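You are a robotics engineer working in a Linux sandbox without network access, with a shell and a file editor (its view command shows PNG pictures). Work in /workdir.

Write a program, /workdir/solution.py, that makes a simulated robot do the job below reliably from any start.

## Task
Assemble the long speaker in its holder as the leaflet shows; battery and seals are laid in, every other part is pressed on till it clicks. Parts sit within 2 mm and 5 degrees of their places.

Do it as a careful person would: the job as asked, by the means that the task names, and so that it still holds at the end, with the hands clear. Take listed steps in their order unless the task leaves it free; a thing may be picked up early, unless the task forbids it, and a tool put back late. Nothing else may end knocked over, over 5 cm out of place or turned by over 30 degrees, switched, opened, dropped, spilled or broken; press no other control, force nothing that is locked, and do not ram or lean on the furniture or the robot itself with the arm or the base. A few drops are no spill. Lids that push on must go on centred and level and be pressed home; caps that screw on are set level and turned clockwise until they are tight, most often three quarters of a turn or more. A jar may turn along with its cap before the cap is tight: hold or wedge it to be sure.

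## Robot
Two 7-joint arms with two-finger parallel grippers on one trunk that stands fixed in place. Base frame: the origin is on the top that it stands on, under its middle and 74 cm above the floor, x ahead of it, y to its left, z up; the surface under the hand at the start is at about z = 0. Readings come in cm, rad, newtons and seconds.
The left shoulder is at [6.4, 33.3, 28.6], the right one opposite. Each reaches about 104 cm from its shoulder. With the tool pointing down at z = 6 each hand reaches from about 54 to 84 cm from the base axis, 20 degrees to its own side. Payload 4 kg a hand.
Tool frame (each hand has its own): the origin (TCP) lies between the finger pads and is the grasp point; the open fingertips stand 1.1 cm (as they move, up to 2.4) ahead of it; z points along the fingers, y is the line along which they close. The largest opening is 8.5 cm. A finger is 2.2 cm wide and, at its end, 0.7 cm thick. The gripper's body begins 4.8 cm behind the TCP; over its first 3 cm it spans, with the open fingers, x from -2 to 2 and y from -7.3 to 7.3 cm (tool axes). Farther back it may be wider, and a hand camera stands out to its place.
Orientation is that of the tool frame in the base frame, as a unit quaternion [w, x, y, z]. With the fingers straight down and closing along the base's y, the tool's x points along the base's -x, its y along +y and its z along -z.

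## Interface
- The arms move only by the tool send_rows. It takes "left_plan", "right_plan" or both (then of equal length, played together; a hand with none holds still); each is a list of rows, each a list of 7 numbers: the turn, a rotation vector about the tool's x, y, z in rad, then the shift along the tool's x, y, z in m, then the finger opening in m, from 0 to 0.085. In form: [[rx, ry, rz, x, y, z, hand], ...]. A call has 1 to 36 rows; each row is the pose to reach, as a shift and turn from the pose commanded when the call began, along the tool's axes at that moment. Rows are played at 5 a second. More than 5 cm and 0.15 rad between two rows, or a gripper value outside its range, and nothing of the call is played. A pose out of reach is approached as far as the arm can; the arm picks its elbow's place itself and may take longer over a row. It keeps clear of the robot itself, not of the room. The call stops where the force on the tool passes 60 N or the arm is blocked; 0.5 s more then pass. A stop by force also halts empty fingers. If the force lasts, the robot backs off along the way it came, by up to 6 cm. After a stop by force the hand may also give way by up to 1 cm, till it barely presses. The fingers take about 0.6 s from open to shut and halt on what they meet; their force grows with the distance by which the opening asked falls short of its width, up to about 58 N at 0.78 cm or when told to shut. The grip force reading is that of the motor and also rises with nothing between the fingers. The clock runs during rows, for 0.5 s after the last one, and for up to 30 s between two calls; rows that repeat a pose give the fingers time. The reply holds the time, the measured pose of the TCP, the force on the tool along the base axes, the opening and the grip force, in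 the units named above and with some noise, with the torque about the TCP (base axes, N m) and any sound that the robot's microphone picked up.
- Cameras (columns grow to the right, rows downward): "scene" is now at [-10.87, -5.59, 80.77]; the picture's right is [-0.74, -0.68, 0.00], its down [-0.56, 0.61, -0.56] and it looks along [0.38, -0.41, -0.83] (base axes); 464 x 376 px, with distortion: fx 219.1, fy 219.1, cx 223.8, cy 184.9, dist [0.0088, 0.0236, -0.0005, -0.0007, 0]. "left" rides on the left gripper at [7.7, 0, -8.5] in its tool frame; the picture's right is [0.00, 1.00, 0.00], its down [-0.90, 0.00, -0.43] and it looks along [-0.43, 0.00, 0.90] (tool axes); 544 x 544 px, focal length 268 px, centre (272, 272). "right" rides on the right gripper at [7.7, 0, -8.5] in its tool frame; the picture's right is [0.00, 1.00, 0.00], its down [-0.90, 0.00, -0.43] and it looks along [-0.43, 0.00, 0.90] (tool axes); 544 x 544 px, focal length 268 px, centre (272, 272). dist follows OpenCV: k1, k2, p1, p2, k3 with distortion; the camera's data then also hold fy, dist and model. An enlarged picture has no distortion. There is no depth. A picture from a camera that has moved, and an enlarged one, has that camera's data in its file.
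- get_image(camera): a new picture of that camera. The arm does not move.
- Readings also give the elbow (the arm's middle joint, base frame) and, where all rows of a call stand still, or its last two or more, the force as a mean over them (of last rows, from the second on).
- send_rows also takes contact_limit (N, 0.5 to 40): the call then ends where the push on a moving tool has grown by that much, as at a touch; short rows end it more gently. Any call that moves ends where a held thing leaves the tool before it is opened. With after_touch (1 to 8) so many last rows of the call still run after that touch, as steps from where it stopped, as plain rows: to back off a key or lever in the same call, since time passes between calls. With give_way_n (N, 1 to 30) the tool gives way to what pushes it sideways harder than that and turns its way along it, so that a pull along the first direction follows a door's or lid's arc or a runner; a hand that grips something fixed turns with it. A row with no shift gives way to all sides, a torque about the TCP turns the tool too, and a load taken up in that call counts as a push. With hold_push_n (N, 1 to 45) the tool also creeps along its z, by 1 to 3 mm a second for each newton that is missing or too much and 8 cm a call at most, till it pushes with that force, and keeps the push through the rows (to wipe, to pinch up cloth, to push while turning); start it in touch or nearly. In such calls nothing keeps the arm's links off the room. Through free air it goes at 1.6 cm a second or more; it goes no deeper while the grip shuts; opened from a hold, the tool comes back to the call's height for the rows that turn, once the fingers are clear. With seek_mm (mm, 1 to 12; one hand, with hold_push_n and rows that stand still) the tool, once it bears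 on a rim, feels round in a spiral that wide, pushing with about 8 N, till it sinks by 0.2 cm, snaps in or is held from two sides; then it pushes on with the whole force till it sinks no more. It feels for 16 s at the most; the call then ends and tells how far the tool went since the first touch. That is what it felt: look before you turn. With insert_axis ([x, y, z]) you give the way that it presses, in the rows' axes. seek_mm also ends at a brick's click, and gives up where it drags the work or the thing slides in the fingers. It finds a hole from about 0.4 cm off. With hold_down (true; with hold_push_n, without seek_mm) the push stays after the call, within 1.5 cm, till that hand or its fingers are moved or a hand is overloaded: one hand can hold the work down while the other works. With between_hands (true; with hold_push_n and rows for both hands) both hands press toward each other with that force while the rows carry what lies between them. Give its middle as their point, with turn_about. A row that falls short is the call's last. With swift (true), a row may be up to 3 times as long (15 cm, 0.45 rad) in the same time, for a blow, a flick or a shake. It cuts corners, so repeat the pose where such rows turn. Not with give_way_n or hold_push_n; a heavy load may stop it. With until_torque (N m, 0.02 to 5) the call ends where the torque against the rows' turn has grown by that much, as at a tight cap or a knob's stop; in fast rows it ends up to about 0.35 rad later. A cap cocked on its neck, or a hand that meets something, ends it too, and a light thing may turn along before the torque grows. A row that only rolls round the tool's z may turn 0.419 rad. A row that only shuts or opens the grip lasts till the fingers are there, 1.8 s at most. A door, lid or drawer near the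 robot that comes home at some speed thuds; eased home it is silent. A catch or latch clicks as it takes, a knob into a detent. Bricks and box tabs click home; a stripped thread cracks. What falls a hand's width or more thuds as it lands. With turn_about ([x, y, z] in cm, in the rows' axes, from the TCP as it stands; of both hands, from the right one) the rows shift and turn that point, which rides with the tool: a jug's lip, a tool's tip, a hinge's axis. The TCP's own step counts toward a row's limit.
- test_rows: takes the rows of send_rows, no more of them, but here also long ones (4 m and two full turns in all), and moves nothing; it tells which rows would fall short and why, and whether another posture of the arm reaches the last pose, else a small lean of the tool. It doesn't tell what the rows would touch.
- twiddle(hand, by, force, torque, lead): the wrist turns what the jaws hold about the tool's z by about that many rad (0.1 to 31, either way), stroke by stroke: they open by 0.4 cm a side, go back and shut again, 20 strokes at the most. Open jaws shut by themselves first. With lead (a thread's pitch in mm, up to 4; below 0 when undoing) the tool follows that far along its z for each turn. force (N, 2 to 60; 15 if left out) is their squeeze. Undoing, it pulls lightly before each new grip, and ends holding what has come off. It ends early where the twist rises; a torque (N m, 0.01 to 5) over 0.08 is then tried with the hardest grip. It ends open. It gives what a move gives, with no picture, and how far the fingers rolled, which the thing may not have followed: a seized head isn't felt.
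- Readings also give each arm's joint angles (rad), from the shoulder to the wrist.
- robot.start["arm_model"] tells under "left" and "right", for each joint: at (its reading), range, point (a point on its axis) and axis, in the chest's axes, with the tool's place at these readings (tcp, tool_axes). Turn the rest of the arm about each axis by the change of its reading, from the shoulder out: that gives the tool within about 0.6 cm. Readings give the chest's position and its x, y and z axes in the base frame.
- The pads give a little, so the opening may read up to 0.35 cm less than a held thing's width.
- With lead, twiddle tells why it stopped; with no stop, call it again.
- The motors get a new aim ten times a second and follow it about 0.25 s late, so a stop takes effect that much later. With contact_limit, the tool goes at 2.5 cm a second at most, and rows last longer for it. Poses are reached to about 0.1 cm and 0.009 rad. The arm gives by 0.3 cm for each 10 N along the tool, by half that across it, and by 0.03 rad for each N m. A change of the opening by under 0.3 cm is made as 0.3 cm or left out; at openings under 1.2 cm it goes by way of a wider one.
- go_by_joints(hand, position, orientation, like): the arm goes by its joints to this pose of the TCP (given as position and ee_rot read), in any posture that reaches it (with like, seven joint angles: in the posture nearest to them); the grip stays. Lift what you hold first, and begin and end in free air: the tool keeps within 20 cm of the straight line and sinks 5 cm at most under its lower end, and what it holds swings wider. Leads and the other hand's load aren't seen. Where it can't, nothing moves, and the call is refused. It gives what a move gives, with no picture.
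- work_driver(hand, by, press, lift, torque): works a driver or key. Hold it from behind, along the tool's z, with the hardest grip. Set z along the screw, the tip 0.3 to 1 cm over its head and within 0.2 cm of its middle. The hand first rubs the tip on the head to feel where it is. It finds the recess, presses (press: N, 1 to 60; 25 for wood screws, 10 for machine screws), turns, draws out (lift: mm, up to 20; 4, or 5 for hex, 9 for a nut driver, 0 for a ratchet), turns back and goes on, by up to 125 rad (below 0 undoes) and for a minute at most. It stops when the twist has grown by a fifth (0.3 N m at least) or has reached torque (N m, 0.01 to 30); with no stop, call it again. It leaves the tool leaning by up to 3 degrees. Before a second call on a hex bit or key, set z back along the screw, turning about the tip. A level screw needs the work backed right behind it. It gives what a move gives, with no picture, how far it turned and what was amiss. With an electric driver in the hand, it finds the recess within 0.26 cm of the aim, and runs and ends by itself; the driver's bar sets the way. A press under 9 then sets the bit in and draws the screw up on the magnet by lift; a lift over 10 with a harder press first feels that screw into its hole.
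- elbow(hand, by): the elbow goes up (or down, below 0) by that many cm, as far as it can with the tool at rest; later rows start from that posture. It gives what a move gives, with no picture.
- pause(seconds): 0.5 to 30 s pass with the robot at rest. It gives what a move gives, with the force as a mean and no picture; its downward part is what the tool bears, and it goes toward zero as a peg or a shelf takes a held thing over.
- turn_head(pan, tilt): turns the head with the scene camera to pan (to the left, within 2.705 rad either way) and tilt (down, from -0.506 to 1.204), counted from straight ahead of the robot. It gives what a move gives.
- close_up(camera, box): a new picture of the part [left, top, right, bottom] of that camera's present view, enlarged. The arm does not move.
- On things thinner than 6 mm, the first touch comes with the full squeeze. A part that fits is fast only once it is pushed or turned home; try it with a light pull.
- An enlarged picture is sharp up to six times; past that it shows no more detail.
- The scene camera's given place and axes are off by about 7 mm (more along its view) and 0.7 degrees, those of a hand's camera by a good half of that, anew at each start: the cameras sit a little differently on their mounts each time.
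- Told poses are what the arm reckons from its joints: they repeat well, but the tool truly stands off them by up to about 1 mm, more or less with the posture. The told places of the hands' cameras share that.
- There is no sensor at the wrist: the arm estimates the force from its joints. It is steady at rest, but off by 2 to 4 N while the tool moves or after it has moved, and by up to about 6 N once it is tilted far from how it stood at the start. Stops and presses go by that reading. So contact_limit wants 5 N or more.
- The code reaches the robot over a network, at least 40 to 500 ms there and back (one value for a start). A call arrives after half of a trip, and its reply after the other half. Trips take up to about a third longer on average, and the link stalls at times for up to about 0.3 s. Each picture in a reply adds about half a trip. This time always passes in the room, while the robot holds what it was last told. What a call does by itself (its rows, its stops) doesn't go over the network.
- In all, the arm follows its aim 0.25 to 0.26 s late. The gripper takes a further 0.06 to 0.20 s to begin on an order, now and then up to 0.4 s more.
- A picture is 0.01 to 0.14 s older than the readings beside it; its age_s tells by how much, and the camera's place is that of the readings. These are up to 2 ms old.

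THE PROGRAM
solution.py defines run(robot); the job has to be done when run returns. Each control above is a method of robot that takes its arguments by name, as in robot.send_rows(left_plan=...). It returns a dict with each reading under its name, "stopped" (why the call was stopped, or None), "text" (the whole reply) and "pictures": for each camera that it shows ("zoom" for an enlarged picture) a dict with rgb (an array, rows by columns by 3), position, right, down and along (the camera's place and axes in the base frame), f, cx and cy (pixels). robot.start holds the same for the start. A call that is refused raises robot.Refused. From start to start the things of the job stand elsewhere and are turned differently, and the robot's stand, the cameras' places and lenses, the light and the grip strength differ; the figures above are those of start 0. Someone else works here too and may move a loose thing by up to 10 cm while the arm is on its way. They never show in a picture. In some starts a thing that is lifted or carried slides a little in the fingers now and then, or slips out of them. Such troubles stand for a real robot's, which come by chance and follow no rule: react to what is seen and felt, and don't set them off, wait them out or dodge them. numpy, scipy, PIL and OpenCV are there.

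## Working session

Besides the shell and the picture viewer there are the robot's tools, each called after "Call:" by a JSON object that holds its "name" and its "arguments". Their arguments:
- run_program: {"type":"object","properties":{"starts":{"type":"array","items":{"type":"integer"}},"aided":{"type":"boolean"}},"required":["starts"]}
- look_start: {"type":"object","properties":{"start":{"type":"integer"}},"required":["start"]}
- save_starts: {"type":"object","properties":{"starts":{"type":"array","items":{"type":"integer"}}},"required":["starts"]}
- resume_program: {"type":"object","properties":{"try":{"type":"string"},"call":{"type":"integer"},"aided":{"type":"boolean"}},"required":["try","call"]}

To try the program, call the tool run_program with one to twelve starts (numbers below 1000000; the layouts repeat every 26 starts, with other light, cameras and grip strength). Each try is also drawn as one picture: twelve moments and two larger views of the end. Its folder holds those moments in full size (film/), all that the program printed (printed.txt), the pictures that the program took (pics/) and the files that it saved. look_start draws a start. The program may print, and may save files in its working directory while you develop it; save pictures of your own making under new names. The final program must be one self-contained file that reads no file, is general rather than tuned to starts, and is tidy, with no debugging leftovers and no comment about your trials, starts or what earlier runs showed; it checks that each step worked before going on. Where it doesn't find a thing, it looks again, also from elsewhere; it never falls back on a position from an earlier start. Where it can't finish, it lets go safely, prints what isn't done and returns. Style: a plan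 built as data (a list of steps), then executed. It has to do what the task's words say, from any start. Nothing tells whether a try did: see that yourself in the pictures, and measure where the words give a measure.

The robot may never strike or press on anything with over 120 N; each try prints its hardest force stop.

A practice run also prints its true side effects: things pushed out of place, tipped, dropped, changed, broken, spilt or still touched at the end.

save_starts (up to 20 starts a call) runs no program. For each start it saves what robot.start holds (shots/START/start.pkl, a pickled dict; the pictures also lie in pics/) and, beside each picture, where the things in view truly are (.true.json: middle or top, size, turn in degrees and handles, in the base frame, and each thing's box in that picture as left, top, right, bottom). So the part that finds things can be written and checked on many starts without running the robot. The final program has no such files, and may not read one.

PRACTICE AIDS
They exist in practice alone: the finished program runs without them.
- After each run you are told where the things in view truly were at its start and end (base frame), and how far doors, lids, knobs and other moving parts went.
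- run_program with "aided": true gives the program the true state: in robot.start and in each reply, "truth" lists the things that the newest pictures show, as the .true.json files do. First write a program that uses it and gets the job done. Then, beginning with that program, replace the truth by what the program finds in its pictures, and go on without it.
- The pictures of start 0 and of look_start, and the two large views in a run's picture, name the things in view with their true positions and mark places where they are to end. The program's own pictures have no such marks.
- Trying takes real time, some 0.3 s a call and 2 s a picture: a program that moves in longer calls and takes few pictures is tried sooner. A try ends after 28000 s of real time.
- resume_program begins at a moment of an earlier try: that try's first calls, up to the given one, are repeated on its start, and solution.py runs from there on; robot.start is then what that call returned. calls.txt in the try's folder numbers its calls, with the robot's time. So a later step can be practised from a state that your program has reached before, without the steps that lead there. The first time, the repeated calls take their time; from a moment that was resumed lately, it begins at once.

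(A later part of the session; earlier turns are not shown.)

```bash
cd /workdir; cat src/b_models.py; cat dev/dbg.py
```

```text
# ---------------------------------------------------------------- the speaker and its parts

BOTH = (1, -1)
ALONG, ACROSS = 0.0, np.pi / 2


@dataclass(frozen=True)
class Grip:
    """Where the fingers take a part: at (x, y), closing in a direction, on faces between two heights.

    They come down wider than the part by the gape, and let go by opening by the slack and sliding along x. A grip that
    cannot seat the part only moves it. It holds as long as the hand's lean is between two angles.
    """
    x: float
    direction: float
    width: float
    low: float
    high: float
    slack: float = 0.5
    squeeze: float = 0.4
    slide: float = 0.0
    drop: float = 0.0
    seats: bool = True
    y: float = 0.0
    cost: float = 0.0
    leans: tuple = (0.0, 1.0)
    gape: float = 0.7

    @property
    def opening(self):
        return round(self.width + self.gape, 2)


def tips(x, opening, height, *directions):
    """Ways to set the fingertips on top of a part."""
    return tuple(Grip(x, direction, opening, height, height + 0.05, slack=0) for direction in directions)


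@dataclass(frozen=True, eq=False)
class Kind:
    """A kind of part; it is the same in so many turns about its upright axis, and if reversible upside down too.

    A domed one has nearly the same outline either way up, but a rounded top and a flat underside.
    """
    name: str
    shape: Shape
    turns: int
    grips: tuple
    presses: tuple
    reversible: bool = False
    domed: bool = False


ROUND = 24

FITTINGS = Shape(
    0.08,
    *(Block(x, 0, 0.25, 1.6, 1.2, 1.9, edges="top") for x in (-8.375, -1.625)),
    *(Block(x, 1.3 * side, 0.8, 0.3, 1.2, 1.9, edges="top") for x in (-7.2, -3.6) for side in BOTH),
    *(rod(x, 1.7 * side, 0.8, 1.2, 1.8, edges="top") for x in (1.2, 6.4, 8.4) for side in BOTH))

CAVITY = Block(0, 0, 18.4, 5, 1.2, 4.8, 0.2, edges="top")
THICK_WALLS = Shape(50.0, Block(0, 0, 24, 11, 0, 4.8, holes=(CAVITY,)))

SHELL = Shape(
    0.12,
    Block(0, 0, 19, 5.6, 0.8, 4.8, 0.5, edges="top", holes=(CAVITY,)),
    Block(0, 0, 19, 5.6, 0.8, 1.2, 0.5, edges=""),
    *FITTINGS.blocks)

HOLDER = Shape(
    0.2,
    Block(0, 0, 23.6, 9.6, 0, 0.8, edges="top"),
    *(Block(6.5 * end, 3.41 * side, 2.95, 1.15, 0.8, 2.6, bevel=0.15, colour="blue") for end in BOTH for side in BOTH),
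    *(Block(10.11 * end, 0, 1.15, 2.95, 0.8, 2.6, bevel=0.15, colour="blue") for end in BOTH),
    *(rod(11 * end, 4 * side, size, 0.8, 0.85, edges="") for size in (0.25, 0.75) for end in BOTH for side in BOTH))

SHELL_IN_HOLDER = Shape(0.15, *SHELL.blocks, *HOLDER.blocks)

BATTERY = Kind("battery", Shape(
    0.08,
    Block(0, 0, 6.4, 2.2, 0, 1.6, 0.3, 0.3, colour="blue"),
    *(Block(2.4 * end, 0, 0.002, 2.22, 0.3, 1.3, edges="side") for end in BOTH),
    *(Block(2.4 * end, 0, 0.002, 1.7, 1.5, 1.62, edges="top") for end in BOTH)),
    2, (Grip(2.75, ACROSS, 2.2, 0.8, 1.6, slack=0.1, slide=2.3),
        Grip(0, ACROSS, 2.2, 0.3, 1.4, seats=False), Grip(0, ALONG, 6.4, 0.3, 1.4, seats=False),
        Grip(0, ALONG, 6.4, 0.8, 1.6, seats=False)),
    tips(0, 0, 1.6, ALONG, ACROSS), reversible=True)

CLIP = Kind("clip", Shape(
    0.05,
    Block(0, 0, 1.4, 2.9, 1.0, 1.3, bevel=0.06, edges="top side", colour="white"),
    Block(0, 0, 1.4, 2.3, 1.0, 1.3, edges="foot"),
    *(Block(0, 1.3 * side, 1.4, 0.3, 0, 1.0, edges="foot side") for side in BOTH)),
    2, (Grip(0, ALONG, 1.4, 0.62, 1.3, drop=0.3), Grip(0, ACROSS, 2.9, 0.5, 1.3, seats=False, cost=1)),
    tips(0, 0, 1.3, ALONG, ACROSS))

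BOARD = Kind("board", Shape(
    0.08,
    Block(0, 0, 8.2, 4.4, 0, 0.16, colour="green",
          holes=(rod(-3.6, -1.7, 0.47, 0, 0.16, edges="top"), rod(1.6, 1.7, 0.47, 0, 0.16, edges="top"))),
    Block(-2.7, 0, 1.8, 0.8, 0.16, 0.56),
    *(Block(0.2 + 0.3525 * fin, 0, 0.19, 1.6, 0.16, 1.56, edges="top") for fin in range(-2, 3)),
    Block(0.2, 0, 1.56, 1.56, 0.16, 1.45, edges=""),
    *(Block(2.8, y, 1.2, 1.2, 0.16, 0.86, edges="top") for y in (1.1, -1.5)),
    rod(2.8, 1.1, 0.6, 0.86, 4.35, bevel=0.12, edges="top side"),
    rod(2.8, -1.5, 0.6, 0.86, 4.15, bevel=0.12, edges="top side"),
    *(rod(x, y, 0.56, 0.85, 0.86, edges="top") for x, y in ((-1.2, 1.6), (-0.4, 1.7), (0.4, -1.7)))),
    1, (Grip(0.2, ACROSS, 1.6, 0.96, 1.56, slack=0.4), Grip(0.2, ALONG, 1.6, 0.96, 1.56, slack=0.4)),
    tips(0.2, 0, 1.56, ALONG, ACROSS))

MODULE = Kind("module", Shape(
    0.05,
    Block(0, 0, 2.4, 1.4, 0.4, 0.6, edges="top side", colour="red"),
    Block(0, 0, 2.4, 0.9, 0.4, 0.5, edges="foot"),
    *(Block(0, 0.575 * side, 2.4, 0.25, 0, 0.4, edges="foot side") for side in BOTH),
    Block(0, 0, 1.6, 1.15, 0.6, 1.0, edges="top side")),
    2, (Grip(0, ACROSS, 1.4, 0.03, 0.6), Grip(0, ALONG, 2.4, 0.03, 0.6, seats=False)),
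    tips(0, 0, 1.0, ALONG, ACROSS))

BAFFLE = Kind("baffle", Shape(
    0.1,
    Block(0, 0, 19, 5.6, 0.6, 1.0, 0.5, colour="black",
          holes=(*(rod(x, 0, 3.3, 0.6, 1.0, edges="foot") for x in (-6.6, 2.8)), rod(-1.9, 0, 2.85, 0.6, 1.0),
                 *(rod(7.6, y, 0.78, 0.6, 1.0) for y in (1.1, -1.5)))),
    *(rod(x, 0, 3.6, 1.0, 1.35, edges="top", holes=(rod(x, 0, 3.3, 1.0, 1.35, edges="top"),)) for x in (-6.6, 2.8)),
    *(rod(x, 2.3 * side, 0.32, 1.0, 1.7, edges="") for x in (-9, 5.2) for side in BOTH),
    *(Block(0, 2.325 * side, 17, 0.25, 0, 0.6, edges="") for side in BOTH)),
    1, (Grip(0.3, ACROSS, 5.6, 0.45, 1.0, slack=0.8),
        *(Grip(5 * end, ACROSS, 5.6, 0.3, 1.0, seats=False, cost=3) for end in BOTH)),
    tips(0.3, 3.8, 1.0, ACROSS))

SEAL = Kind("seal", Shape(
    0.06,
    rod(0, 0, 4.4, 0, 0.4, colour="orange", holes=(rod(0, 0, 3.7, 0, 0.4),))),
    ROUND, (Grip(1.88, ALONG, 0.65, -0.06, 0.4, slack=0.7, squeeze=0.65, drop=0.42, leans=(0, 0.1)),
            Grip(2.03, ALONG, 0.65, -0.06, 0.1, slack=0.7, squeeze=0.65, drop=0.42, leans=(0.3, 0.7), cost=2)),
    tips(0, 3.4, 0.4, ALONG), reversible=True)

DRIVER = Kind("driver", Shape(
    0.06,
    rod(0, 0, 4.4, 1.87, 2.37, colour="black"),
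    rod(0, 0, 3.22, 2.37, 2.4, edges="top", holes=(rod(0, 0, 2.5, 2.36, 2.38, edges="top"),)),
    rod(0, 0, 1.0, 2.37, 2.45, edges="", colour="copper"),
    rod(0, 0, 3.2, 1.6, 1.87, edges="foot"),
    rod(0, 0, 2.7, 1.3, 1.6, edges=""),
    rod(0, 0, 2.2, 0, 1.3, edges="foot side")),
    ROUND, (Grip(0, ALONG, 4.4, 1.75, 2.37),), tips(0, 3.3, 2.37, ALONG))

DISC = Kind("bass disc", Shape(
    0.06,
    rod(0, 0, 3.6, 0.5, 0.9, colour="black"),
    rod(0, 0, 2.2, 0.9, 1.6, bevel=0.08, edges="top side"),
    rod(0, 0, 2.75, 0, 0.5)),
    ROUND, (Grip(0, ALONG, 2.2, 1.0, 1.55),), tips(0, 0, 1.6, ALONG))

BUTTON = Kind("button", Shape(
    0.04,
    rod(0, 0, 1.4, 0, 1.1, bevel=0.15, edges="top side", colour="orange"),
    rod(0, 0, 1.4, 0, 0.5, edges="foot")),
    ROUND, (Grip(0, ALONG, 1.4, 0.25, 1.05),), tips(0, 0, 1.1, ALONG), domed=True)

KNOB = Kind("knob", Shape(
    0.05,
    rod(0, 0, 1.94, 0, 1.5, bevel=0.22, edges="top side", colour="black"),
    rod(0, 0, 1.94, 0, 0.7, edges="foot")),
    ROUND, (Grip(0, ALONG, 2.0, 0.4, 1.45),), tips(0, 0, 1.5, ALONG), domed=True)

GRILLE = Kind("grille", Shape(
    0.1,
    Block(0, 0, 15.2, 5.6, 0, 1.6, 0.5, holes=(Block(0, 0, 14.6, 5.0, 0, 1.35, 0.2, edges="foot"),)),
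    Block(0, 0, 14.6, 5.0, 1.35, 1.45, 0.2, edges="foot"),
    Block(0, 0, 14.8, 5.2, 1.45, 1.6, edges="", colour="white", holes=(Block(0, 0, 14.36, 4.76, 1.5, 1.6, edges="top"),)),
    Block(0, 0, 14.36, 4.76, 1.45, 1.5, edges="", colour="black")),
    2, (Grip(0, ACROSS, 5.6, 0.4, 1.6, slack=0.8),
        *(Grip(x, ACROSS, 5.6, 0.3, 1.6, seats=False, cost=3) for x in (3, 5.8))),
    tips(0, 4.4, 1.6, ACROSS))

KINDS = GRILLE, BAFFLE, BOARD, BATTERY, SEAL, DRIVER, DISC, MODULE, BUTTON, KNOB, CLIP


# ---------------------------------------------------------------- the gripper

WIDE_OPEN = 8.5
DOWN = np.diag([-1.0, 1.0, -1.0])
MOUNT = pose((7.7, 0, -8.44), Rotation.from_euler("zy", (np.pi / 2, -0.4459)).as_matrix())


def tip_ahead(opening):
    """How far the fingertips stand ahead of the tool's origin."""
    return np.sqrt(33.05 - (opening / 2 - 0.57) ** 2) - 3.3


@cache
def gripper_shape(opening):
    """What the gripper hides from its own camera."""
    half, tip = opening / 2, tip_ahead(opening)
    fingers = [Block(0, side * (half + inner + thick / 2), wide, thick, tip - foot, tip - top, edges="")
               for side in BOTH
               for wide, inner, thick, top, foot in ((2.2, 0, 0.7, 0, 3.8), (1.5, 0.7, 0.7, 0.6, 3.8),
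                                                     (2.8, 0.1, 3.4, 3.7, 6.5), (4.0, -0.3, 4.5, 5.5, 9.0))]
    return Shape(1.0, *fingers, Block(0, 0, 2.4, 8, -12, -4.8, edges=""), rod(0, 0, 7.6, -12, -7.2, edges=""))


@cache
def gripper_balls(opening):
    """Balls (x, y, z, radius) in the tool's frame that cover the hand and keep it clear of things."""
    half, tip = opening / 2, tip_ahead(opening)
    pads = [(x, y, back, 0) for x in np.linspace(-1.1, 1.1, 5) for y in (0.12, 0.72) for back in (0, 0.5, 1.2, 2.0, 3.0)]
    carriers = [(x, 1.33, back, 0) for x in (-0.75, 0, 0.75) for back in (1.0, 1.7, 2.4, 3.1, 3.7)]
    knuckles = [(x, y, back, radius) for x in (-0.5, 0.5)
                for y, back, radius in ((1.2, 4.7, 0.9), (2.3, 5.3, 1.1), (2.0, 7.0, 1.8), (1.5, 9.0, 2.0))]
    fingers = [(x, side * (half + y), tip - back, radius) for x, y, back, radius in pads + carriers + knuckles
               for side in BOTH]
    body = [(0, 0, -7.3, 2.6), (0, 4.6, -9.5, 2.6), (0, -4.6, -9.5, 2.6), (8.2, 0, -9.8, 3.6), (5, 0, -12.5, 3.0),
            *((0, 0, -z, 4.8) for z in (12, 16, 20, 24, 28, 31))]
    return np.array(fingers + body)


class FingerEdges:
    """Edges of the wide open gripper that its own camera sees."""
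    LINES = (((1.1, 4.88, -2.5), (1.1, 4.88, 0.4)), ((1.1, 4.39, -2.5), (1.1, 4.39, 0.4)),
             ((-1.1, 4.25, -2.4), (-1.1, 4.25, 0.4)), ((1.1, 4.45, -2.62), (1.1, 4.8, -2.62)),
             ((0.95, 4.4, 0.94), (0.95, 4.8, 0.94)), ((1.13, 0.85, -4.87), (1.13, 1.4, -4.87)),
             ((1.13, 0.1, -5.045), (1.13, 0.7, -4.895)))

    def __init__(self):
        ends = np.array([np.multiply(line, (1, side, 1)) for line in self.LINES for side in BOTH])
        share = np.linspace(0, 1, 16)[:, None, None]
        self.points = (ends[:, 0] * (1 - share) + ends[:, 1] * share).reshape(-1, 3)
        self.directions = np.tile(unit(ends[:, 1] - ends[:, 0]), (len(share), 1))

    def edges_seen(self, eye):
        return self.points, self.directions

import pickle, time, os, sys, traceback
from PIL import Image
np.set_printoptions(precision=3,suppress=True,linewidth=200)
class Enough(BaseException): pass
LIMIT=[5]; COUNT=[0]; LOG=[None]; NCALL=[0]; LAST=[{}]; T0=time.time(); JOB=[None]
def log(*a):
    if LOG[0] is None: LOG[0]=open('log.txt','a',buffering=1)
    print(f'[{NCALL[0]}]',*a,file=LOG[0])
def kname(k): return k.name.replace(' ','_')
def shape_name(s):
    for k in KINDS:
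        if k.shape is s: return kname(k)
    return {id(LEAFLET):'leaflet',id(SHELL_IN_HOLDER):'holder',id(HOLDER):'bare'}.get(id(s),'fingers' if isinstance(s,FingerEdges) else 'shell')
def keep(name,view,**kw):
    pickle.dump(dict(png=cv2.imencode('.png',view.rgb)[1],camera=view.camera,f=view.focal,c=view.centre+.5,tool=view.known[0][1] if view.known else None,
        width=-1 if not view.known else round(2*(view.known[0][0].blocks[0].y-.35),1),**kw),open(name+'.pkl','wb'))
def state(job):
    s=job.scene
    return dict(loose=[(kname(p.kind),p.frame) for p in s.loose if not p.lost],done=[x.name for x in PLAN if x not in s.todo],shell=s.shell,bench=s.bench,leaf=[f for sh,f in s.furniture if sh is LEAFLET],
      hands={k:(h.mount_error,h.offset,h.opening) for k,h in job.hands.items()},working=job.hand.side if job.hand else None)
_find=find
def find(views,shape,frame,leeway,pivot=None,grain=.06):
    found=_find(views,shape,frame,leeway,pivot,grain); tag=sys._getframe(1).f_code.co_name
    if tag=='<listcomp>': tag=sys._getframe(2).f_code.co_name
    if tag in('locate','refined','realigned'): return found
    COUNT[0]+=1; name=f"{COUNT[0]:03d}_{tag}_{shape_name(shape)}"; view=views[0]
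    log('FIND',name,'match %.2f'%found.match,step_of(inverse(frame)@found.frame),'at',found.frame[:3,3].round(2),round(np.degrees(yaw_of(found.frame))))
    draw(view,shape,found.frame,name)
    keep(name,view,before=frame,frame=found.frame,leeway=leeway,pivot=pivot,state=state(JOB[0]),match=found.match)
    return found
_locate=locate
def locate(view,kind,frame):
    found=_locate(view,kind,frame); tag=sys._getframe(1).f_code.co_name
    if tag=='inspect' or tag=='take_stock' and found.match<.5:
        COUNT[0]+=1; name=f"{COUNT[0]:03d}_{tag}_{kname(kind)}"
        log('LOCATE',name,'match %.2f'%found.match,step_of(inverse(frame)@found.frame),'at',found.frame[:3,3].round(2),round(np.degrees(yaw_of(found.frame))))
        draw(view,kind.shape,found.frame,name); keep(name,view,before=frame,frame=found.frame,state=state(JOB[0]),match=found.match)
    return found
_identify=identify
def identify(view,kind,place,earlier=None,**k):
    t=time.time(); found=_identify(view,kind,place,earlier,**k); COUNT[0]+=1; name=f"{COUNT[0]:03d}_identify_{kname(kind)}"
    log('IDENT',name,'match %.2f'%found.match,'at',carry(found.frame,kind.shape.middle).round(2),'up',found.frame[2,:3].round(2),'tilt',round(np.degrees(tilt_of(found.frame))),'%.0fs'%(time.time()-t))
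    tr=[(t['centre'],t.get('yaw'),t.get('tilt')) for t in LAST[0].get('truth') or [] if TRUE[kind.name] in t['name']]
    if tr: log('      truth',tr)
    draw(view,kind.shape,found.frame,name); keep(name,view,place=place,frame=found.frame,state=state(JOB[0]),match=found.match,truth=tr,mask=None if view.mask is None else cv2.imencode('.png',np.uint8(255*view.mask))[1],diff=sys._getframe(2).f_code.co_name=='search_holder')
    return found
TRUE={'shell':'shell','battery':'battery pack','clip':'clip','board':'board','module':'module','baffle':'baffle','seal':'seal','driver':'driver','bass disc':'disc','button':'button','knob':'knob','grille':'grille'}
_changes=changes
def changes(before,view):
    r=_changes(before,view); COUNT[0]+=1; name=f'{COUNT[0]:03d}_changes'; keep(name+'_ref',before); keep(name+'_now',view,state=state(JOB[0]))
    im=(255*(view.rgb/255.)**.7*(.6+.4*r[...,None])).astype(np.uint8); Image.fromarray(im).save(name+'.jpg',quality=85); log('CHANGES',name,int(r.sum())); return r
_recognise=recognise
def recognise(view,kind,place):
    found=_recognise(view,kind,place); COUNT[0]+=1; name=f"{COUNT[0]:03d}_recognise_{kname(kind)}"
    log('RECOG',name,'match %.2f'%found.match,'at',found.frame[:3,3].round(2),round(np.degrees(yaw_of(found.frame))))
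    draw(view,kind.shape,found.frame,name); keep(name,view,place=place,frame=found.frame,state=state(JOB[0]),match=found.match)
    return found
def draw(view,shape,frame,name):
    im=(255*(view.rgb/255.)**.7).astype(np.uint8)
    for u in view.edges(shape,frame)[1]: cv2.circle(im,(int(u[0]*16),int(u[1]*16)),10,(255,0,255),-1,cv2.LINE_AA,4)
    Image.fromarray(im).save(name+'.jpg',quality=85)
_fit=fit
def fit(views,shape,frame,leeway,pivot=None,*a,**k):
    found=_fit(views,shape,frame,leeway,pivot,*a,**k); tag=sys._getframe(1).f_code.co_name
    if tag in('sight_held','<lambda>'): log('FIT ',tag,'match %.2f'%found.match,step_of(inverse(frame)@found.frame))
    return found
_sightings=sightings
def sightings(view,shape,turns,spots):
    r=_sightings(view,shape,turns,spots); r and r[0].match>.25 and log('  seen' if len(spots)>5 else '    zoom',shape_name(shape),' '.join('%.2f@%.1f,%.1f,%.1f'%(f.match,*f.frame[:3,3]) for f in r[:4])); return r
_round=Hand.look_round
def look_round(self):
    v=_round(self); COUNT[0]+=1; name=f'{COUNT[0]:03d}_round'; keep(name,v,state=state(JOB[0])); Image.fromarray(v.rgb).save(name+'.jpg',quality=85); log('ROUND',name,self.side,self.pose[:3,3].round()); return v
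Hand.look_round=look_round
_read=Hand.read
def read(self,reply):
    _read(self,reply); f=sys._getframe(1); names=[]
    while f and len(names)<5:
        if f.f_code.co_name not in('play','g','<listcomp>'): names.append(f.f_code.co_name)
        f=f.f_back
    who=[n for n in names if n not in('follow','go','set_opening','rise','wrapped')]
    log('  ',self.side[0],names[0],who[0] if who else '',self.pose[:3,3].round(2),'F',self.force.round(0),'w',self.width,'g',reply[self.side+'_grip_force'],'t',reply['clock'],'j3 %.2f'%self.joints[2],reply.get('heard') or '',(self.stopped or '').replace('the force on the tool changed by as much as was asked','TOUCH').split('; the commanded')[0][:110])
    if JOB[0] and JOB[0].scene.shell is not None and self.side+'_elbow' in reply:
        el=np.array(reply[self.side+'_elbow']); wr=self.reading[:3,3]-WRIST_TO_TOOL*self.reading[:3,2]
        c=clearance(as_balls(np.vstack([np.linspace(SHOULDER[self.side],el,6)[2:],np.linspace(el,wr,5)[1:]]),6.0),JOB[0].scene.furniture[1:])
        if c<1.0: log('ARMNEAR %.1f'%c,el.round())
Hand.read=read
_swing=Hand.swing_to
def swing_to(self,joints):
    d=joints-self.joints; t0=self.robot.clock; c0=time.process_time()-self.robot.cpu; p0=self.reading[:3,3]; j0=self.joints
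    try: return _swing(self,joints)
    finally: log('SWING',self.side[0],'%.2f %.2f'%(np.abs(d[:6]).max(),abs(d[6])),'%.1f'%(self.robot.clock-t0-min(c0,30)),'cpu %.1f'%c0,j0.round(3).tolist(),joints.round(3).tolist(),'held' if self.part else 'w%.1f'%self.width)
Hand.swing_to=swing_to
def wrap(name,show):
    f=getattr(Job,name)
    def wrapped(self,*a,**k):
        log(name.upper(),show(self,*a,**k))
        try: return f(self,*a,**k)
        except Trouble as e:
            if name in('install','recover'): log('TROUBLE',e)
            if name=='install' and ('to be found' in str(e) or 'no hand can' in str(e) or 'drawn aside' in str(e) or 'no longer' in str(e)):
                LAST[0]['n']=LAST[0].get('n',0)+1
                if LAST[0]['n']>LIMIT[0]: raise Enough('lost')
            raise
        except Exception:
            if name in('install','recover'): log('BUG',traceback.format_exc()[-1500:]); print('BUG',traceback.format_exc()[-300:])
            raise
    setattr(Job,name,wrapped)
def save(job,step):
    if len(PLAN)-len(job.scene.todo)>=UNTIL: raise Enough('enough')
    LAST[0]['n']=0; pickle.dump(state(job),open(f'state_{NCALL[0]}.pkl','wb')); return step.name+f' real {time.time()-T0:.0f}'
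wrap('perform',save); wrap('install',lambda j,s,p,c:s.name+(' IN SEAT' if p else '')); wrap('recover',lambda j,s,c:'')
def show_way(j,w):
    h=w.hold; g=h.grip; t=w.frame@h.tool
    return f'{kname(w.part.kind)} {w.part.middle.round(1)} tilt {np.degrees(tilt_of(w.frame)):.0f} {h.side} lean {np.degrees(h.lean):.0f} w {g.width:.1f} low {g.low:.2f} gcost {g.cost:.1f} cost {w.cost:.1f} close {t[:3,1].round(2)}'+('' if w.spot is None else f' -> spot {w.spot[:3,3].round(1)} tilt {np.degrees(tilt_of(w.spot)):.0f}')
wrap('inspect',show_way); wrap('drag',lambda j,p:'')
wrap('lay_down',lambda j,s:f'{s[:3,3].round(1)} tilt {np.degrees(np.arccos(min(1,s[2,2]))):.0f}'); wrap('lower',lambda j,s,g:g[:3,3].round(2))
_choose=Job.choose
def choose(j,s):
    t=time.time()
    try: return _choose(j,s)
    finally: log('choose took %.1f'%(time.time()-t))
Job.choose=choose
DROPS={}; CURRENT=[None]
_travel=Job.travel
def travel(j,hand,goal):
    todo=DROPS.get((CURRENT[0] or j.scene.todo[0]).name) if hand.part and sys._getframe(1).f_code.co_name=='aim_at_seat' else None
    if not todo: return _travel(j,hand,goal)
    where,height,tip=todo.pop(0)
    if where=='here': hand.rise(height)
    else:
        _travel(j,hand,goal); hand.go(shifted(hand.pose,j.scene.shell[:3,:3]@np.array([*where,height])),stride=1)
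    if tip: hand.go(hand.pose@pose(axes=turn('y',tip)))
    log('DROP',where,height,hand.part.frame[:3,3].round(1)); w=hand.opening; part=hand.part; hand.part=None
    hand.set_opening(hand.width+1.5); hand.part=part; hand.set_opening(w); raise Trouble('test drop')
Job.travel=travel
_seat=Job.sight_seat
def sight_seat(j,s): r=_seat(j,s); log('SEAT aside %.2f above %.2f'%r[1:]); return r
Job.sight_seat=sight_seat
_init=Job.__init__
def init(self,robot): _init(self,robot); JOB[0]=self
Job.__init__=init
class Counted:
    def __init__(s,r): s.r=r; s.start=r.start; s.Refused=r.Refused; s.clock=0; s.cpu=time.process_time()
    def __getattr__(s,k):
        f=getattr(s.r,k)
        def g(**kw):
            NCALL[0]+=1
            try: r=f(**kw)
            except s.Refused as e: log('REFUSED',k,str(e)[:200],np.round(kw.get('position',0),1),np.round(kw.get('like',0),2)); raise
            s.clock=r.get('clock',s.clock); s.cpu=time.process_time()
            if k=='close_up': LAST[0]['truth']=r.get('truth')
            if k=='close_up' and r.get('heard'): log('   heard',r['heard'])
            return r
        return g
BYNAME={**{k.name:k for k in KINDS},**{kname(k):k for k in KINDS}}
def load_state(job,d):
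    s=job.scene; s.loose=[Part(BYNAME[k],f) for k,f in d["loose"] if k in BYNAME]; s.done+=tuple(PLAN[:d['done']] if isinstance(d['done'],int) else [x for x in PLAN if x.name in d['done']]); s.shell=d['shell']; s.bench=d['bench']
    s.furniture+=[(SURROUNDINGS,s.bench)]+[(LEAFLET,f) for f in d['leaf']]; job.hand=job.hands[d['working']]
    for k,v in d['hands'].items(): h=job.hands[k]; h.mount_error,h.offset,h.opening=v
    job.spots=s.table_spots(); job.unseen=np.ones(len(job.spots))
RESUME=None; FALLEN=None; UNTIL=99; SETUP=None
_run=run
def run(robot):
    if callable(SETUP): SETUP(robot)
    if RESUME:
        d=pickle.load(open(RESUME,'rb')); d=d.get('state',d)
        NCALL[0]=FALLEN or int(RESUME.split('_')[-1][:-4]); Job.find_workplace=lambda job: load_state(job,d)
        if FALLEN:
            _put=Job.put_in
            def put_in(job,step):
                Job.put_in=_put; h=job.hand; h.opening=h.width
                p=min(job.scene.parts(step.kind),key=lambda p:gap(p.frame,h.pose)); p.lost=True; p.frame=h.pose; raise Trouble('resumed after a fall')
            Job.put_in=put_in
    try: _run(Counted(robot))
    except Enough as e: print(e)
    except Exception: print(traceback.format_exc()[-900:])
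    print('real',round(time.time()-T0),'calls',NCALL[0])
_perform=Job.perform
Job.perform=lambda j,s: None if s in j.scene.done else _perform(j,s)
```

```bash
cd /workdir; grep -n "PERFORM\|TROUBLE\|SEAT\|60 N\|passed\|INSPECT\|LOWER\|snap" runs/070_start108/log.txt | cut -c1-220 | head -70; cat dev/lg.sh
```

```text
71:[36] PERFORM battery real 199
80:[40] INSPECT battery [ 16.9 -38.6   0.8] tilt 0 right lean 30 w 2.2 low 0.80 gcost 0.0 cost 22.2 close [1.   0.02 0.  ]
98:[53] LOWER [ 29.05 -38.32   4.66]
120:[73] SEAT aside 0.09 above -0.00
121:[73] PERFORM battery clip real 274
129:[77] INSPECT clip [ 32.7 -22.1   0.6] tilt 0 right lean -5 w 1.4 low 0.62 gcost 0.0 cost 4.6 close [ 0.27 -0.96  0.  ]
145:[89] LOWER [ 29.3  -36.4    5.25]
161:[104] TROUBLE it does not go in
178:[117] INSPECT clip [ 28.9 -23.9   0.6] tilt 0 right lean -5 w 1.4 low 0.62 gcost 0.0 cost 7.0 close [-0. -1.  0.]
194:[129] LOWER [ 29.3  -36.37   5.2 ]
206:[141]    r press press [ 28.4  -36.42   5.47] F [ 2. -1. 21.] w 0.0 g 46.8 t 275.0 j3 -0.07 snap 
210:[144] PERFORM board real 408
218:[148] INSPECT board [ 40.  -19.5   2.2] tilt 0 right lean 0 w 1.6 low 0.96 gcost 0.0 cost 0.0 close [ 0.67 -0.74  0.  ]
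236:[162] LOWER [ 28.99 -45.01   5.14]
249:[175]    r press press [ 29.13 -45.03   5.65] F [ 3. -0. 23.] w 0.0 g 46.7 t 342.5 j3 -0.12 snap 
253:[178] PERFORM module real 464
261:[182] INSPECT module [ 19.3 -29.1   0.5] tilt 0 left lean -5 w 1.4 low 0.03 gcost 0.0 cost 14.7 close [-0.33 -0.94  0.  ] -> spot [ 28.9 -23.7   0. ] tilt 0
293:[205] INSPECT module [ 28.9 -23.7   0.5] tilt 0 right lean -5 w 1.4 low 0.03 gcost 0.0 cost 7.2 close [-0.26 -0.97  0.  ]
313:[219]    r set_opening take [ 29.25 -23.88   2.73] F [4. 1. 4.] w 1.4 g 22.1 t 430.0 j3 0.04  stopped in row 1 (right hand): the force on the tool passed its limit at 60 N (the readings are from after the
322:[225] LOWER [ 28.92 -42.3    4.64]
338:[240] TROUBLE it does not go in
359:[256] INSPECT module [ 28.7 -55.5   0.5] tilt 0 right lean 10 w 1.4 low 0.03 gcost 0.0 cost 5.6 close [ 0.32 -0.95  0.  ]
378:[270] LOWER [ 28.91 -42.23   4.47]
399:[290]    r press press [ 29.04 -42.01   5.19] F [ 2.  1. 32.] w 0.0 g 46.7 t 554.8 j3 0.02 snap 
403:[293] PERFORM baffle real 666
411:[297] INSPECT baffle [ 39.9 -36.7   0.8] tilt 0 right lean 0 w 5.6 low 0.45 gcost 0.0 cost 0.2 close [ 1.   -0.07  0.  ]
427:[309] LOWER [ 29.   -40.25   6.7 ]
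440:[322]    r press press [ 28.9  -40.25   7.46] F [ 0. -1. 22.] w 3.72 g 4.3 t 624.6 j3 0.03 snap 
444:[325] PERFORM first seal real 737
452:[329] INSPECT seal [ 22.8 -58.8   0.2] tilt 0 right lean 0 w 0.7 low -0.06 gcost 0.0 cost 1.0 close [-0.26  0.97  0.  ]
474:[346] LOWER [ 30.   -34.92   8.15]
498:[368] SEAT aside 0.08 above 0.10
499:[368] PERFORM second seal real 867
506:[371] INSPECT seal [ 21.5 -67.9   0.2] tilt 0 right lean 0 w 0.7 low -0.06 gcost 0.0 cost 1.0 close [-1. -0.  0.]
524:[385] LOWER [ 30.33 -41.42   8.04]
548:[407] SEAT aside 0.06 above 0.09
549:[407] PERFORM first driver real 978
556:[410] INSPECT driver [ 31.3 -70.4   1.2] tilt 0 right lean 5 w 4.4 low 1.75 gcost 0.0 cost 0.8 close [-0.5   0.87  0.  ]
574:[424] LOWER [ 29.11 -33.23   7.87]
590:[439]    r press press [ 29.02 -33.45   8.5 ] F [ 0.  1. 34.] w 3.35 g 4.4 t 899.7 j3 -0.00 snap 
594:[442] PERFORM second driver real 1075
602:[446] INSPECT driver [ 26.5 -77.9   1.2] tilt 0 right lean 0 w 4.4 low 1.75 gcost 0.0 cost 0.5 close [-0.  1.  0.]
622:[461] LOWER [ 29.1  -42.87   7.91]
638:[476]    r press press [ 28.99 -42.76   8.43] F [ 1.  1. 33.] w 3.41 g 5.4 t 975.8 j3 -0.01 snap 
642:[479] PERFORM bass disc real 1165
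650:[483] INSPECT bass_disc [ 18.5 -51.6   0.8] tilt 0 right lean -5 w 2.2 low 1.00 gcost 0.0 cost 0.8 close [-1.  0.  0.]
666:[495] LOWER [ 29.15 -38.18   8.28]
682:[510]    r press press [ 29.09 -38.05   8.62] F [ 3.  0. 24.] w 0.0 g 47.0 t 1048.0 j3 -0.01 snap 
686:[513] PERFORM button real 1251
694:[517] INSPECT button [ 37.9 -51.9   0.6] tilt 0 right lean 0 w 1.4 low 0.25 gcost 0.0 cost 0.4 close [-0.71  0.71  0.  ]
710:[529] LOWER [ 27.54 -47.55   8.14]
730:[548]    r press press [ 27.42 -47.61   8.75] F [ 2. -0. 22.] w 0.0 g 47.1 t 1125.9 j3 -0.00 snap 
734:[551] PERFORM knob real 1351
742:[555] INSPECT knob [ 16.2 -83.6   0.8] tilt 0 right lean 0 w 2.0 low 0.40 gcost 0.0 cost 0.2 close [-0.  1.  0.]
762:[570] LOWER [ 30.34 -47.43   8.25]
782:[589]    r press press [ 30.1  -47.54   9.18] F [ 2. -1. 22.] w 0.0 g 46.7 t 1210.3 j3 -0.01 snap 
786:[592] PERFORM grille real 1440
794:[596] INSPECT grille [ 41.3 -63.5   0.8] tilt 0 right lean 0 w 5.6 low 0.40 gcost 0.0 cost 0.0 close [-0.93  0.36  0.  ]
812:[610] LOWER [ 29.1  -38.06   7.69]
828:[625]    r press press [ 29.04 -38.08   8.98] F [ 1. -2. 21.] w 4.37 g 6.8 t 1286.5 j3 0.05 snap 
#!/bin/bash
# lg.sh run [from] [to]: the log without plain moves
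grep -v "^\[[0-9]*\]    [lr] \(swing_to\|follow swing\|follow glide\|follow wipe\|lift_elbow\).*j3 [-0-9.]*  $" /workdir/runs/$1*/log.txt | awk -v a=${2:-0} -v b=${3:-99999} -F'[][]' '$2>=a && $2<=b' | sed 's/stopped in row [0-9]* ([a-z]* hand): //; s/  */ /g' | cut -c1-${W:-160}
```

```bash
cd /workdir; W=250 dev/lg.sh 070_start108 77 130; W=330 dev/lg.sh 070_start108 205 290
```

```text
[77] FIND 029_align_shell match 0.57 [-0.01 -0.023 -0.022 -0. -0. 0.001] at [ 29.03 -39.97 -0.02] -90
[77] INSTALL battery clip
[77] choose took 0.8
[77] INSPECT clip [ 32.7 -22.1 0.6] tilt 0 right lean -5 w 1.4 low 0.62 gcost 0.0 cost 4.6 close [ 0.27 -0.96 0. ]
[79] SWING r 0.57 2.79 8.8 cpu 0.0 [-0.188, 0.192, -0.056, 2.121, 0.021, 0.826, 2.889] [0.377, 0.322, 0.0, 2.195, 0.014, 0.711, 0.097] w4.0
[81] LOCATE 030_inspect_clip match 0.77 [-0.005 -0.227 -0.021 -0.001 0.001 -0.009] at [ 32.52 -22.13 -0.02] -75
[82] r follow take [ 32.65 -22.11 4.3 ] F [4. 0. 2.] w 2.05 g 0.1 t 164.0 j3 0.02 
[83] r follow take [ 32.71 -22.14 3.1 ] F [1. 0. 1.] w 2.05 g 0.1 t 165.4 j3 0.01 
[84] r set_opening take [ 32.71 -22.14 3.12] F [2. 1. 2.] w 1.4 g 22.7 t 166.5 j3 0.01 
[85] FIT sight_held match 0.65 [ 0.047 0.035 -0.044 -0.008 0. -0.021]
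[85] FIND 031_sight_held_clip match 0.77 [ 0.073 -0.177 -0.259 -0.041 -0.002 -0.007] at [ 32.37 -22.25 -0.26] -75
[86] r follow fetch [ 32.71 -22.11 4.68] F [ 2. -2. -1.] w 1.4 g 22.6 t 167.8 j3 0.00 
[88] FIT sight_held match 0.75 [ 0.009 -0.034 -0.057 0.032 0. 0.01 ]
[88] FIND 032_sight_held_clip match 0.77 [ 0.014 -0.07 -0.101 0.028 -0. 0.012] at [ 29.04 -36.38 6.03] -89
[89] FIND 033_sight_shell_shell match 0.74 [ 0.022 -0.014 -0.171 -0.002 0.002 -0. ] at [ 29.01 -39.99 -0.17] -90
[89] LOWER [ 29.3 -36.4 5.25]
[90] r follow lower [ 29.29 -36.35 9.38] F [ 2. -0. 2.] w 1.4 g 22.4 t 174.6 j3 -0.11 
[91] r follow lower [ 29.32 -36.39 7.47] F [1. 0. 1.] w 1.4 g 23.1 t 175.9 j3 -0.10 
[92] r follow lower [ 29.36 -36.4 5.86] F [ 2. 1. -0.] w 1.4 g 22.1 t 179.3 j3 -0.09 TOUCH
[93] r lower lower [ 29.39 -36.39 5.9 ] F [2. 0. 9.] w 1.4 g 22.7 t 181.1 j3 -0.09 
[94] r lower lower [ 29.34 -36.44 5.89] F [ 1. -0. 7.] w 1.4 g 22.2 t 182.9 j3 -0.09 
[95] r lower lower [ 29.29 -36.35 5.9 ] F [3. 0. 9.] w 1.4 g 22.4 t 184.6 j3 -0.09 
[96] r lower lower [ 29.22 -36.43 5.89] F [2. 2. 9.] w 1.4 g 22.1 t 186.4 j3 -0.09 
[97] r lower lower [ 29.05 -36.37 5.88] F [0. 0. 8.] w 1.4 g 22.4 t 188.2 j3 -0.09 
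[98] r lower lower [ 29.07 -36.37 5.85] F [ 1. -0. 7.] w 1.4 g 22.6 t 189.9 j3 -0.09 
[99] r lower lower [ 29.13 -36.45 5.84] F [ 0. -1. 9.] w 1.4 g 22.1 t 191.7 j3 -0.09 
[100] r lower lower [ 29.41 -36.4 5.92] F [ 1. -0. 8.] w 1.4 g 21.7 t 193.4 j3 -0.09 
[101] r lower lower [ 29.53 -36.41 5.92] F [ 2. 0. 10.] w 1.4 g 22.3 t 195.2 j3 -0.09 
[102] r lower lower [ 29.5 -36.41 5.91] F [ 3. -1. 8.] w 1.4 g 22.7 t 196.9 j3 -0.09 
[103] r lower lower [ 29.19 -36.41 5.84] F [-0. -0. 4.] w 1.4 g 22.1 t 198.7 j3 -0.09 
[104] r lower lower [ 29.42 -36.45 5.88] F [-0. -2. 6.] w 1.4 g 22.2 t 200.4 j3 -0.09 
[104] TROUBLE it does not go in
[104] RECOVER 
[105] r follow free_hand [ 29.37 -36.46 10.49] F [ 1. 0. -1.] w 1.4 g 22.5 t 203.0 j3 -0.11 
[105] LAY_DOWN [ 28.9 -23.7 0. ] tilt 0
[107] r follow lay_down [ 29.1 -23.79 4.16] F [ 3. -0. 0.] w 1.4 g 22.5 t 208.9 j3 -0.00 
[108] r follow lay_down [ 29.17 -23.81 3.11] F [ 1. -1. 0.] w 1.4 g 21.9 t 211.6 j3 0.00 TOUCH
[109] r set_opening release [ 29.17 -23.81 3.1 ] F [ 2. -1. -0.] w 2.39 g 0.0 t 212.8 j3 0.00 
[110] r follow release [ 29.18 -23.75 7.63] F [ 0. -1. -1.] w 2.39 g 0.0 t 214.1 j3 -0.02 
[112] SWING r 0.78 2.21 7.1 cpu 0.0 [0.354, 0.218, -0.028, 2.281, 0.058, 0.747, 0.272] [0.0, -0.105, 0.0, 1.723, 0.0, 1.524, -1.942] w8.5
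[117] ROUND 034_round right [ 33. -33. 38.]
[117] FIND 035_align_shell match 0.74 [ 0.014 0.079 -0.006 0. 0. 0.001] at [ 29.09 -40. -0.01] -90
[117] INSTALL battery clip
[117] choose took 0.9
[117] INSPECT clip [ 28.9 -23.9 0.6] tilt 0 right lean -5 w 1.4 low 0.62 gcost 0.0 cost 7.0 close [-0. -1. 0.]
[119] SWING r 0.87 2.24 7.2 cpu 0.0 [0.079, -0.112, -0.072, 1.726, -0.01, 1.527, -1.937] [0.341, 0.246, 0.0, 2.322, 0.048, 0.656, 0.302] w4.0
[121] LOCATE 036_inspect_clip match 0.73 [-0.056 0.012 -0.018 -0. 0. 0.01 ] at [ 28.93 -23.8 -0.02] -89
[122] r follow take [ 29.04 -23.86 4.32] F [ 2. -0. 1.] w 2.05 g 0.0 t 244.5 j3 0.00 
[123] r follow take [ 29.1 -23.85 3.12] F [0. 1. 1.] w 2.05 g 0.1 t 245.8 j3 0.01 
[124] r set_opening take [ 29.1 -23.85 3.12] F [0. 1. 1.] w 1.4 g 22.4 t 247.0 j3 0.01 
[125] FIT sight_held match 0.66 [ 0.014 0.029 -0.025 0.005 0.001 -0.003]
[125] FIND 037_sight_held_clip match 0.81 [ 0.019 -0.021 -0.143 0.022 0.002 -0.001] at [ 28.91 -23.82 -0.14] -90
[126] r follow fetch [ 29.11 -23.78 4.59] F [ 1. -1. -2.] w 1.4 g 22.5 t 248.3 j3 -0.00 
[128] FIT sight_held match 0.75 [ 0.005 -0.014 -0.075 0.023 0.002 0.004]
[128] FIND 038_sight_held_clip match 0.77 [ 0.009 -0.055 -0.124 0.018 0.001 0.006] at [ 28.99 -36.42 6.02] -90
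[129] FIND 039_sight_shell_shell match 0.73 [-0.029 -0.05 -0.175 -0.002 0.002 -0.001] at [ 29.04 -39.97 -0.18] -90
[129] LOWER [ 29.3 -36.37 5.2 ]
[130] r follow lower [ 29.33 -36.33 9.26] F [ 0. -1. 1.] w 1.4 g 22.3 t 254.7 j3 -0.09 
[205] l follow release [ 29.03 -23.82 7.21] F [1. 1. 2.] w 2.2 g 0.1 t 404.1 j3 -0.01 
[205] choose took 0.7
[205] INSPECT module [ 28.9 -23.7 0.5] tilt 0 right lean -5 w 1.4 low 0.03 gcost 0.0 cost 7.2 close [-0.26 -0.97 0. ]
[207] SWING l 0.37 0.08 1.8 cpu 0.0 [-1.147, 0.909, -0.003, 0.988, -0.063, 1.297, -0.871] [-0.993, 0.539, 0.0, 0.991, -0.183, 1.496, -0.794] w2.2
[208] SWING l 0.74 0.28 2.9 cpu 0.0 [-0.965, 0.541, -0.049, 0.99, -0.161, 1.496, -0.806] [-0.229, 0.324, 0.0, 1.229, -0.122, 1.511, -0.53] w2.2
[209] SWING l 0.77 0.26 2.6 cpu 0.0 [-0.237, 0.323, 0.021, 1.229, -0.131, 1.513, -0.52] [0.536, 0.109, 0.0, 1.467, -0.061, 1.527, -0.265] w2.2
[210] SWING l 0.83 0.25 2.6 cpu 0.0 [0.466, 0.105, 0.086, 1.471, -0.07, 1.524, -0.251] [1.3, -0.105, 0.0, 1.705, 0.0, 1.542, 0.0] w2.2
[213] SWING r 0.75 0.25 2.6 cpu 0.0 [-1.237, -0.101, -0.054, 1.698, -0.009, 1.548, 0.01] [-0.487, 0.078, 0.0, 2.019, 0.04, 1.084, 0.261] w4.0
[214] SWING r 0.85 0.25 2.8 cpu 0.0 [-0.529, 0.082, 0.044, 2.016, 0.035, 1.086, 0.265] [0.322, 0.258, 0.0, 2.339, 0.083, 0.62, 0.515] w4.0
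[216] LOCATE 049_inspect_module match 0.72 [-0.182 0.045 -0.051 0.001 0.001 0.004] at [ 29.09 -23.82 -0.05] 165
[217] r follow take [ 29.18 -23.91 4. ] F [ 1. -2. -0.] w 2.17 g 0.0 t 427.6 j3 0.03 
[218] r follow take [ 29.19 -23.88 2.57] F [ 2. -1. 0.] w 2.17 g 0.0 t 429.1 j3 0.04 
[219] r set_opening take [ 29.25 -23.88 2.73] F [4. 1. 4.] w 1.4 g 22.1 t 430.0 j3 0.04 the force on the tool passed its limit at 60 N (the readings are from after the
[220] FIT sight_held match 0.63 [-0.09 -0.013 -0.015 0.007 0.001 -0.027]
[220] FIND 050_sight_held_module match 0.65 [-0.029 -0.008 -0.096 0.018 -0.001 -0.035] at [ 29.12 -23.82 -0.1 ] 163
[221] r follow fetch [ 29.28 -23.81 4.21] F [ 1. -0. -1.] w 1.4 g 22.5 t 431.5 j3 0.03 
[224] FIT sight_held match 0.63 [-0.078 0.07 -0.028 0.007 0.022 -0.046]
[224] FIND 051_sight_held_module match 0.69 [-0.015 0.125 -0.097 0.016 0.007 -0.017] at [ 28.88 -42.02 7.06] 89
[225] FIND 052_sight_shell_shell match 0.67 [ 0.113 -0.028 -0.076 0. 0.001 -0.003] at [ 29.04 -40.04 -0.08] -90
[225] LOWER [ 28.92 -42.3 4.64]
[226] r follow lower [ 28.93 -42.3 9.9 ] F [-0. -0. 1.] w 1.4 g 22.4 t 439.4 j3 -0.34 
[227] r follow lower [ 28.86 -42.25 6.82] F [0. 0. 1.] w 1.4 g 21.2 t 441.2 j3 -0.26 
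[228] r follow lower [ 28.91 -42.34 5.13] F [ 0. -2. 2.] w 1.4 g 22.4 t 444.4 j3 -0.19 TOUCH
[229] r lower lower [ 29.02 -42.32 5.05] F [ 0. -1. 8.] w 1.36 g 19.1 t 446.2 j3 -0.19 
[230] r lower lower [ 28.87 -42.28 5.14] F [3. 0. 8.] w 1.36 g 18.0 t 447.9 j3 -0.19 
[231] r lower lower [ 28.81 -42.29 5.16] F [ 0. 1. 10.] w 1.36 g 18.6 t 449.7 j3 -0.19 
[232] r lower lower [ 29.02 -42.35 5.07] F [ 0. -0. 6.] w 1.33 g 18.4 t 451.4 j3 -0.19 
[233] r lower lower [ 29.02 -42.31 5.08] F [3. 0. 7.] w 1.33 g 18.4 t 453.2 j3 -0.19 
[234] r lower lower [ 29.01 -42.31 5.09] F [3. 0. 6.] w 1.33 g 18.4 t 455.0 j3 -0.19 
[235] r lower lower [ 28.67 -42.27 5.15] F [ 1. -1. 10.] w 1.33 g 18.5 t 456.7 j3 -0.19 
[236] r lower lower [ 28.78 -42.3 5.14] F [ 2. 1. 10.] w 1.33 g 18.2 t 458.5 j3 -0.19 
[237] r lower lower [ 29.13 -42.31 5.09] F [-0. 1. 7.] w 1.33 g 18.9 t 460.2 j3 -0.19 
[238] r lower lower [ 28.98 -42.3 5.09] F [ 2. -1. 6.] w 1.33 g 18.4 t 462.0 j3 -0.19 
[239] r lower lower [ 28.7 -42.26 5.17] F [2. 1. 9.] w 1.33 g 18.4 t 463.7 j3 -0.19 
[240] r lower lower [ 29.1 -42.33 5.08] F [ 0. -0. 6.] w 1.33 g 18.3 t 465.6 j3 -0.20 
[240] TROUBLE it does not go in
[240] RECOVER 
[241] r follow free_hand [ 29.08 -42.36 9.64] F [ 1. 1. -2.] w 1.33 g 18.1 t 468.2 j3 -0.35 
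[241] LAY_DOWN [ 28.8 -55.7 0. ] tilt 0
[245] r follow lay_down [ 28.61 -55.59 3.68] F [ 1. -0. 2.] w 1.33 g 17.9 t 476.5 j3 -0.11 
[246] r follow lay_down [ 28.68 -55.63 2.76] F [-1. -0. 2.] w 1.33 g 18.2 t 479.0 j3 -0.07 TOUCH
[247] r set_opening release [ 28.56 -55.69 2.76] F [ 2. -1. 1.] w 2.33 g 0.0 t 480.3 j3 -0.07 
[248] r follow release [ 28.52 -55.71 7.32] F [-0. -0. 1.] w 2.33 g 0.0 t 481.9 j3 -0.24 
[250] SWING r 0.43 0.71 2.8 cpu 0.0 [-0.56, 0.269, -0.391, 2.239, 0.34, 0.627, 1.607] [-0.742, 0.082, 0.0, 1.974, 0.086, 1.061, 0.897] w8.5
[251] SWING r 0.46 0.89 3.3 cpu 0.0 [-0.691, 0.08, -0.059, 1.976, 0.093, 1.061, 0.887] [-0.6, -0.105, 0.0, 1.723, 0.0, 1.524, -0.0] w8.5
[256] ROUND 053_round right [ 28. -48. 38.]
[256] FIND 054_align_shell match 0.70 [-0.252 -0.086 -0.001 0. 0. 0.004] at [ 28.95 -39.79 -0. ] -90
[256] INSTALL module
[256] choose took 0.6
[256] INSPECT module [ 28.7 -55.5 0.5] tilt 0 right lean 10 w 1.4 low 0.03 gcost 0.0 cost 5.6 close [ 0.32 -0.95 0. ]
[258] SWING r 0.50 0.77 3.0 cpu 0.0 [-0.595, -0.101, -0.009, 1.717, -0.0, 1.532, -0.003] [-0.771, 0.104, 0.0, 1.992, 0.164, 1.031, -0.774] w3.9
[259] SWING r 0.49 0.77 3.0 cpu 0.0 [-0.773, 0.101, -0.003, 1.995, 0.166, 1.028, -0.78] [-0.947, 0.313, 0.0, 2.261, 0.329, 0.54, -1.554] w3.9
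[261] LOCATE 055_inspect_module match 0.69 [-0.141 0.293 0.009 -0.001 -0. 0.001] at [ 28.95 -55.68 0.01] -161
[262] r follow take [ 28.81 -55.75 4.06] F [ 1. -1. 1.] w 2.08 g 0.0 t 509.9 j3 0.12 
[263] r follow take [ 28.78 -55.71 2.65] F [ 1. -1. 2.] w 2.08 g 0.0 t 511.5 j3 0.17 
[264] r set_opening take [ 28.79 -55.71 2.66] F [ 0. -1. 2.] w 1.4 g 19.8 t 512.6 j3 0.17 
[265] FIT sight_held match 0.63 [-0.065 -0.006 0.031 -0.001 0.002 -0.005]
[265] FIND 056_sight_held_module match 0.68 [ 0.041 -0.02 -0.149 -0.002 0.027 -0.008] at [ 28.91 -55.68 -0.15] -162
[266] r follow fetch [ 28.78 -55.68 4.15] F [ 0. -0. 2.] w 1.4 g 19.9 t 514.2 j3 0.14 
[269] FIT sight_held match 0.54 [-0.024 -0.059 0.001 0.001 0.006 -0.003]
[269] FIND 057_sight_held_module match 0.69 [-0.006 -0.135 -0.111 0.004 0.029 -0. ] at [ 28.79 -41.9 7.05] -90
[270] FIND 058_sight_shell_shell match 0.66 [ 0.178 0.067 -0.134 -0. -0.001 -0. ] at [ 29.02 -39.96 -0.13] -90
[270] LOWER [ 28.91 -42.23 4.47]
[271] r follow lower [ 28.91 -42.26 9.81] F [-1. 0. 1.] w 1.4 g 20.4 t 521.9 j3 0.36 
[272] r follow lower [ 28.89 -42.25 6.67] F [ 2. -2. 1.] w 1.4 g 20.0 t 523.7 j3 0.32 
[273] r follow lower [ 28.88 -42.22 5.09] F [ 1. -0. -0.] w 1.4 g 20.4 t 527.1 j3 0.30 TOUCH
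[274] r lower lower [ 28.98 -42.21 4.82] F [ 2. 1. -0.] w 1.4 g 20.0 t 528.9 j3 0.31 
[275] r follow lower [ 28.99 -42.21 4.82] F [ 3. -0. 1.] w 1.4 g 20.1 t 530.0 j3 0.31 TOUCH
[276] r hemmed_in hemmed_in [ 29.13 -42.21 4.89] F [-0. 2. 0.] w 1.4 g 20.0 t 531.1 j3 0.31 
[277] r hemmed_in hemmed_in [ 28.99 -42.22 4.87] F [3. 4. 2.] w 1.4 g 20.2 t 532.3 j3 0.32 
[278] r hemmed_in hemmed_in [ 29.04 -42.23 4.86] F [1. 4. 0.] w 1.4 g 19.8 t 533.4 j3 0.31 
[279] r press press [ 29.04 -42.21 4.81] F [-0. 3. 13.] w 1.4 g 20.3 t 534.4 j3 0.31 
[280] r press press [ 29.05 -42.22 4.83] F [-0. 4. 3.] w 1.4 g 20.3 t 535.3 j3 0.31 
[281] r set_opening let_go [ 29.12 -42.3 4.92] F [ 1. -0. -0.] w 1.92 g 0.0 t 536.5 j3 0.31 
[282] r follow let_go [ 29.13 -42.33 8.93] F [ 1. 0. -0.] w 1.92 g 0.0 t 538.9 j3 0.37 
[284] SWING r 0.55 1.79 5.9 cpu 0.0 [-0.927, 0.25, 0.407, 2.295, 0.087, 0.702, -2.162] [-0.373, 0.179, 0.0, 2.383, -0.002, 0.58, -0.368] w0.0
[286] r follow press_home [ 28.99 -42.01 6.44] F [ 1. -0. 2.] w 0.0 g 41.8 t 549.2 j3 0.03 
[287] r follow press_home [ 29.06 -42.05 5.39] F [ 1. -1. 3.] w 0.0 g 47.0 t 552.0 j3 0.02 TOUCH
[288] r press press [ 29.04 -42.05 5.35] F [ 2. -1. 12.] w 0.0 g 47.0 t 552.9 j3 0.02 
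[289] r press press [ 29.03 -42.03 5.32] F [ 1. -2. 24.] w 0.0 g 46.8 t 553.9 j3 0.01 
[290] r press press [ 29.04 -42.01 5.19] F [ 2. 1. 32.] w 0.0 g 46.7 t 554.8 j3 0.02 snap 
```

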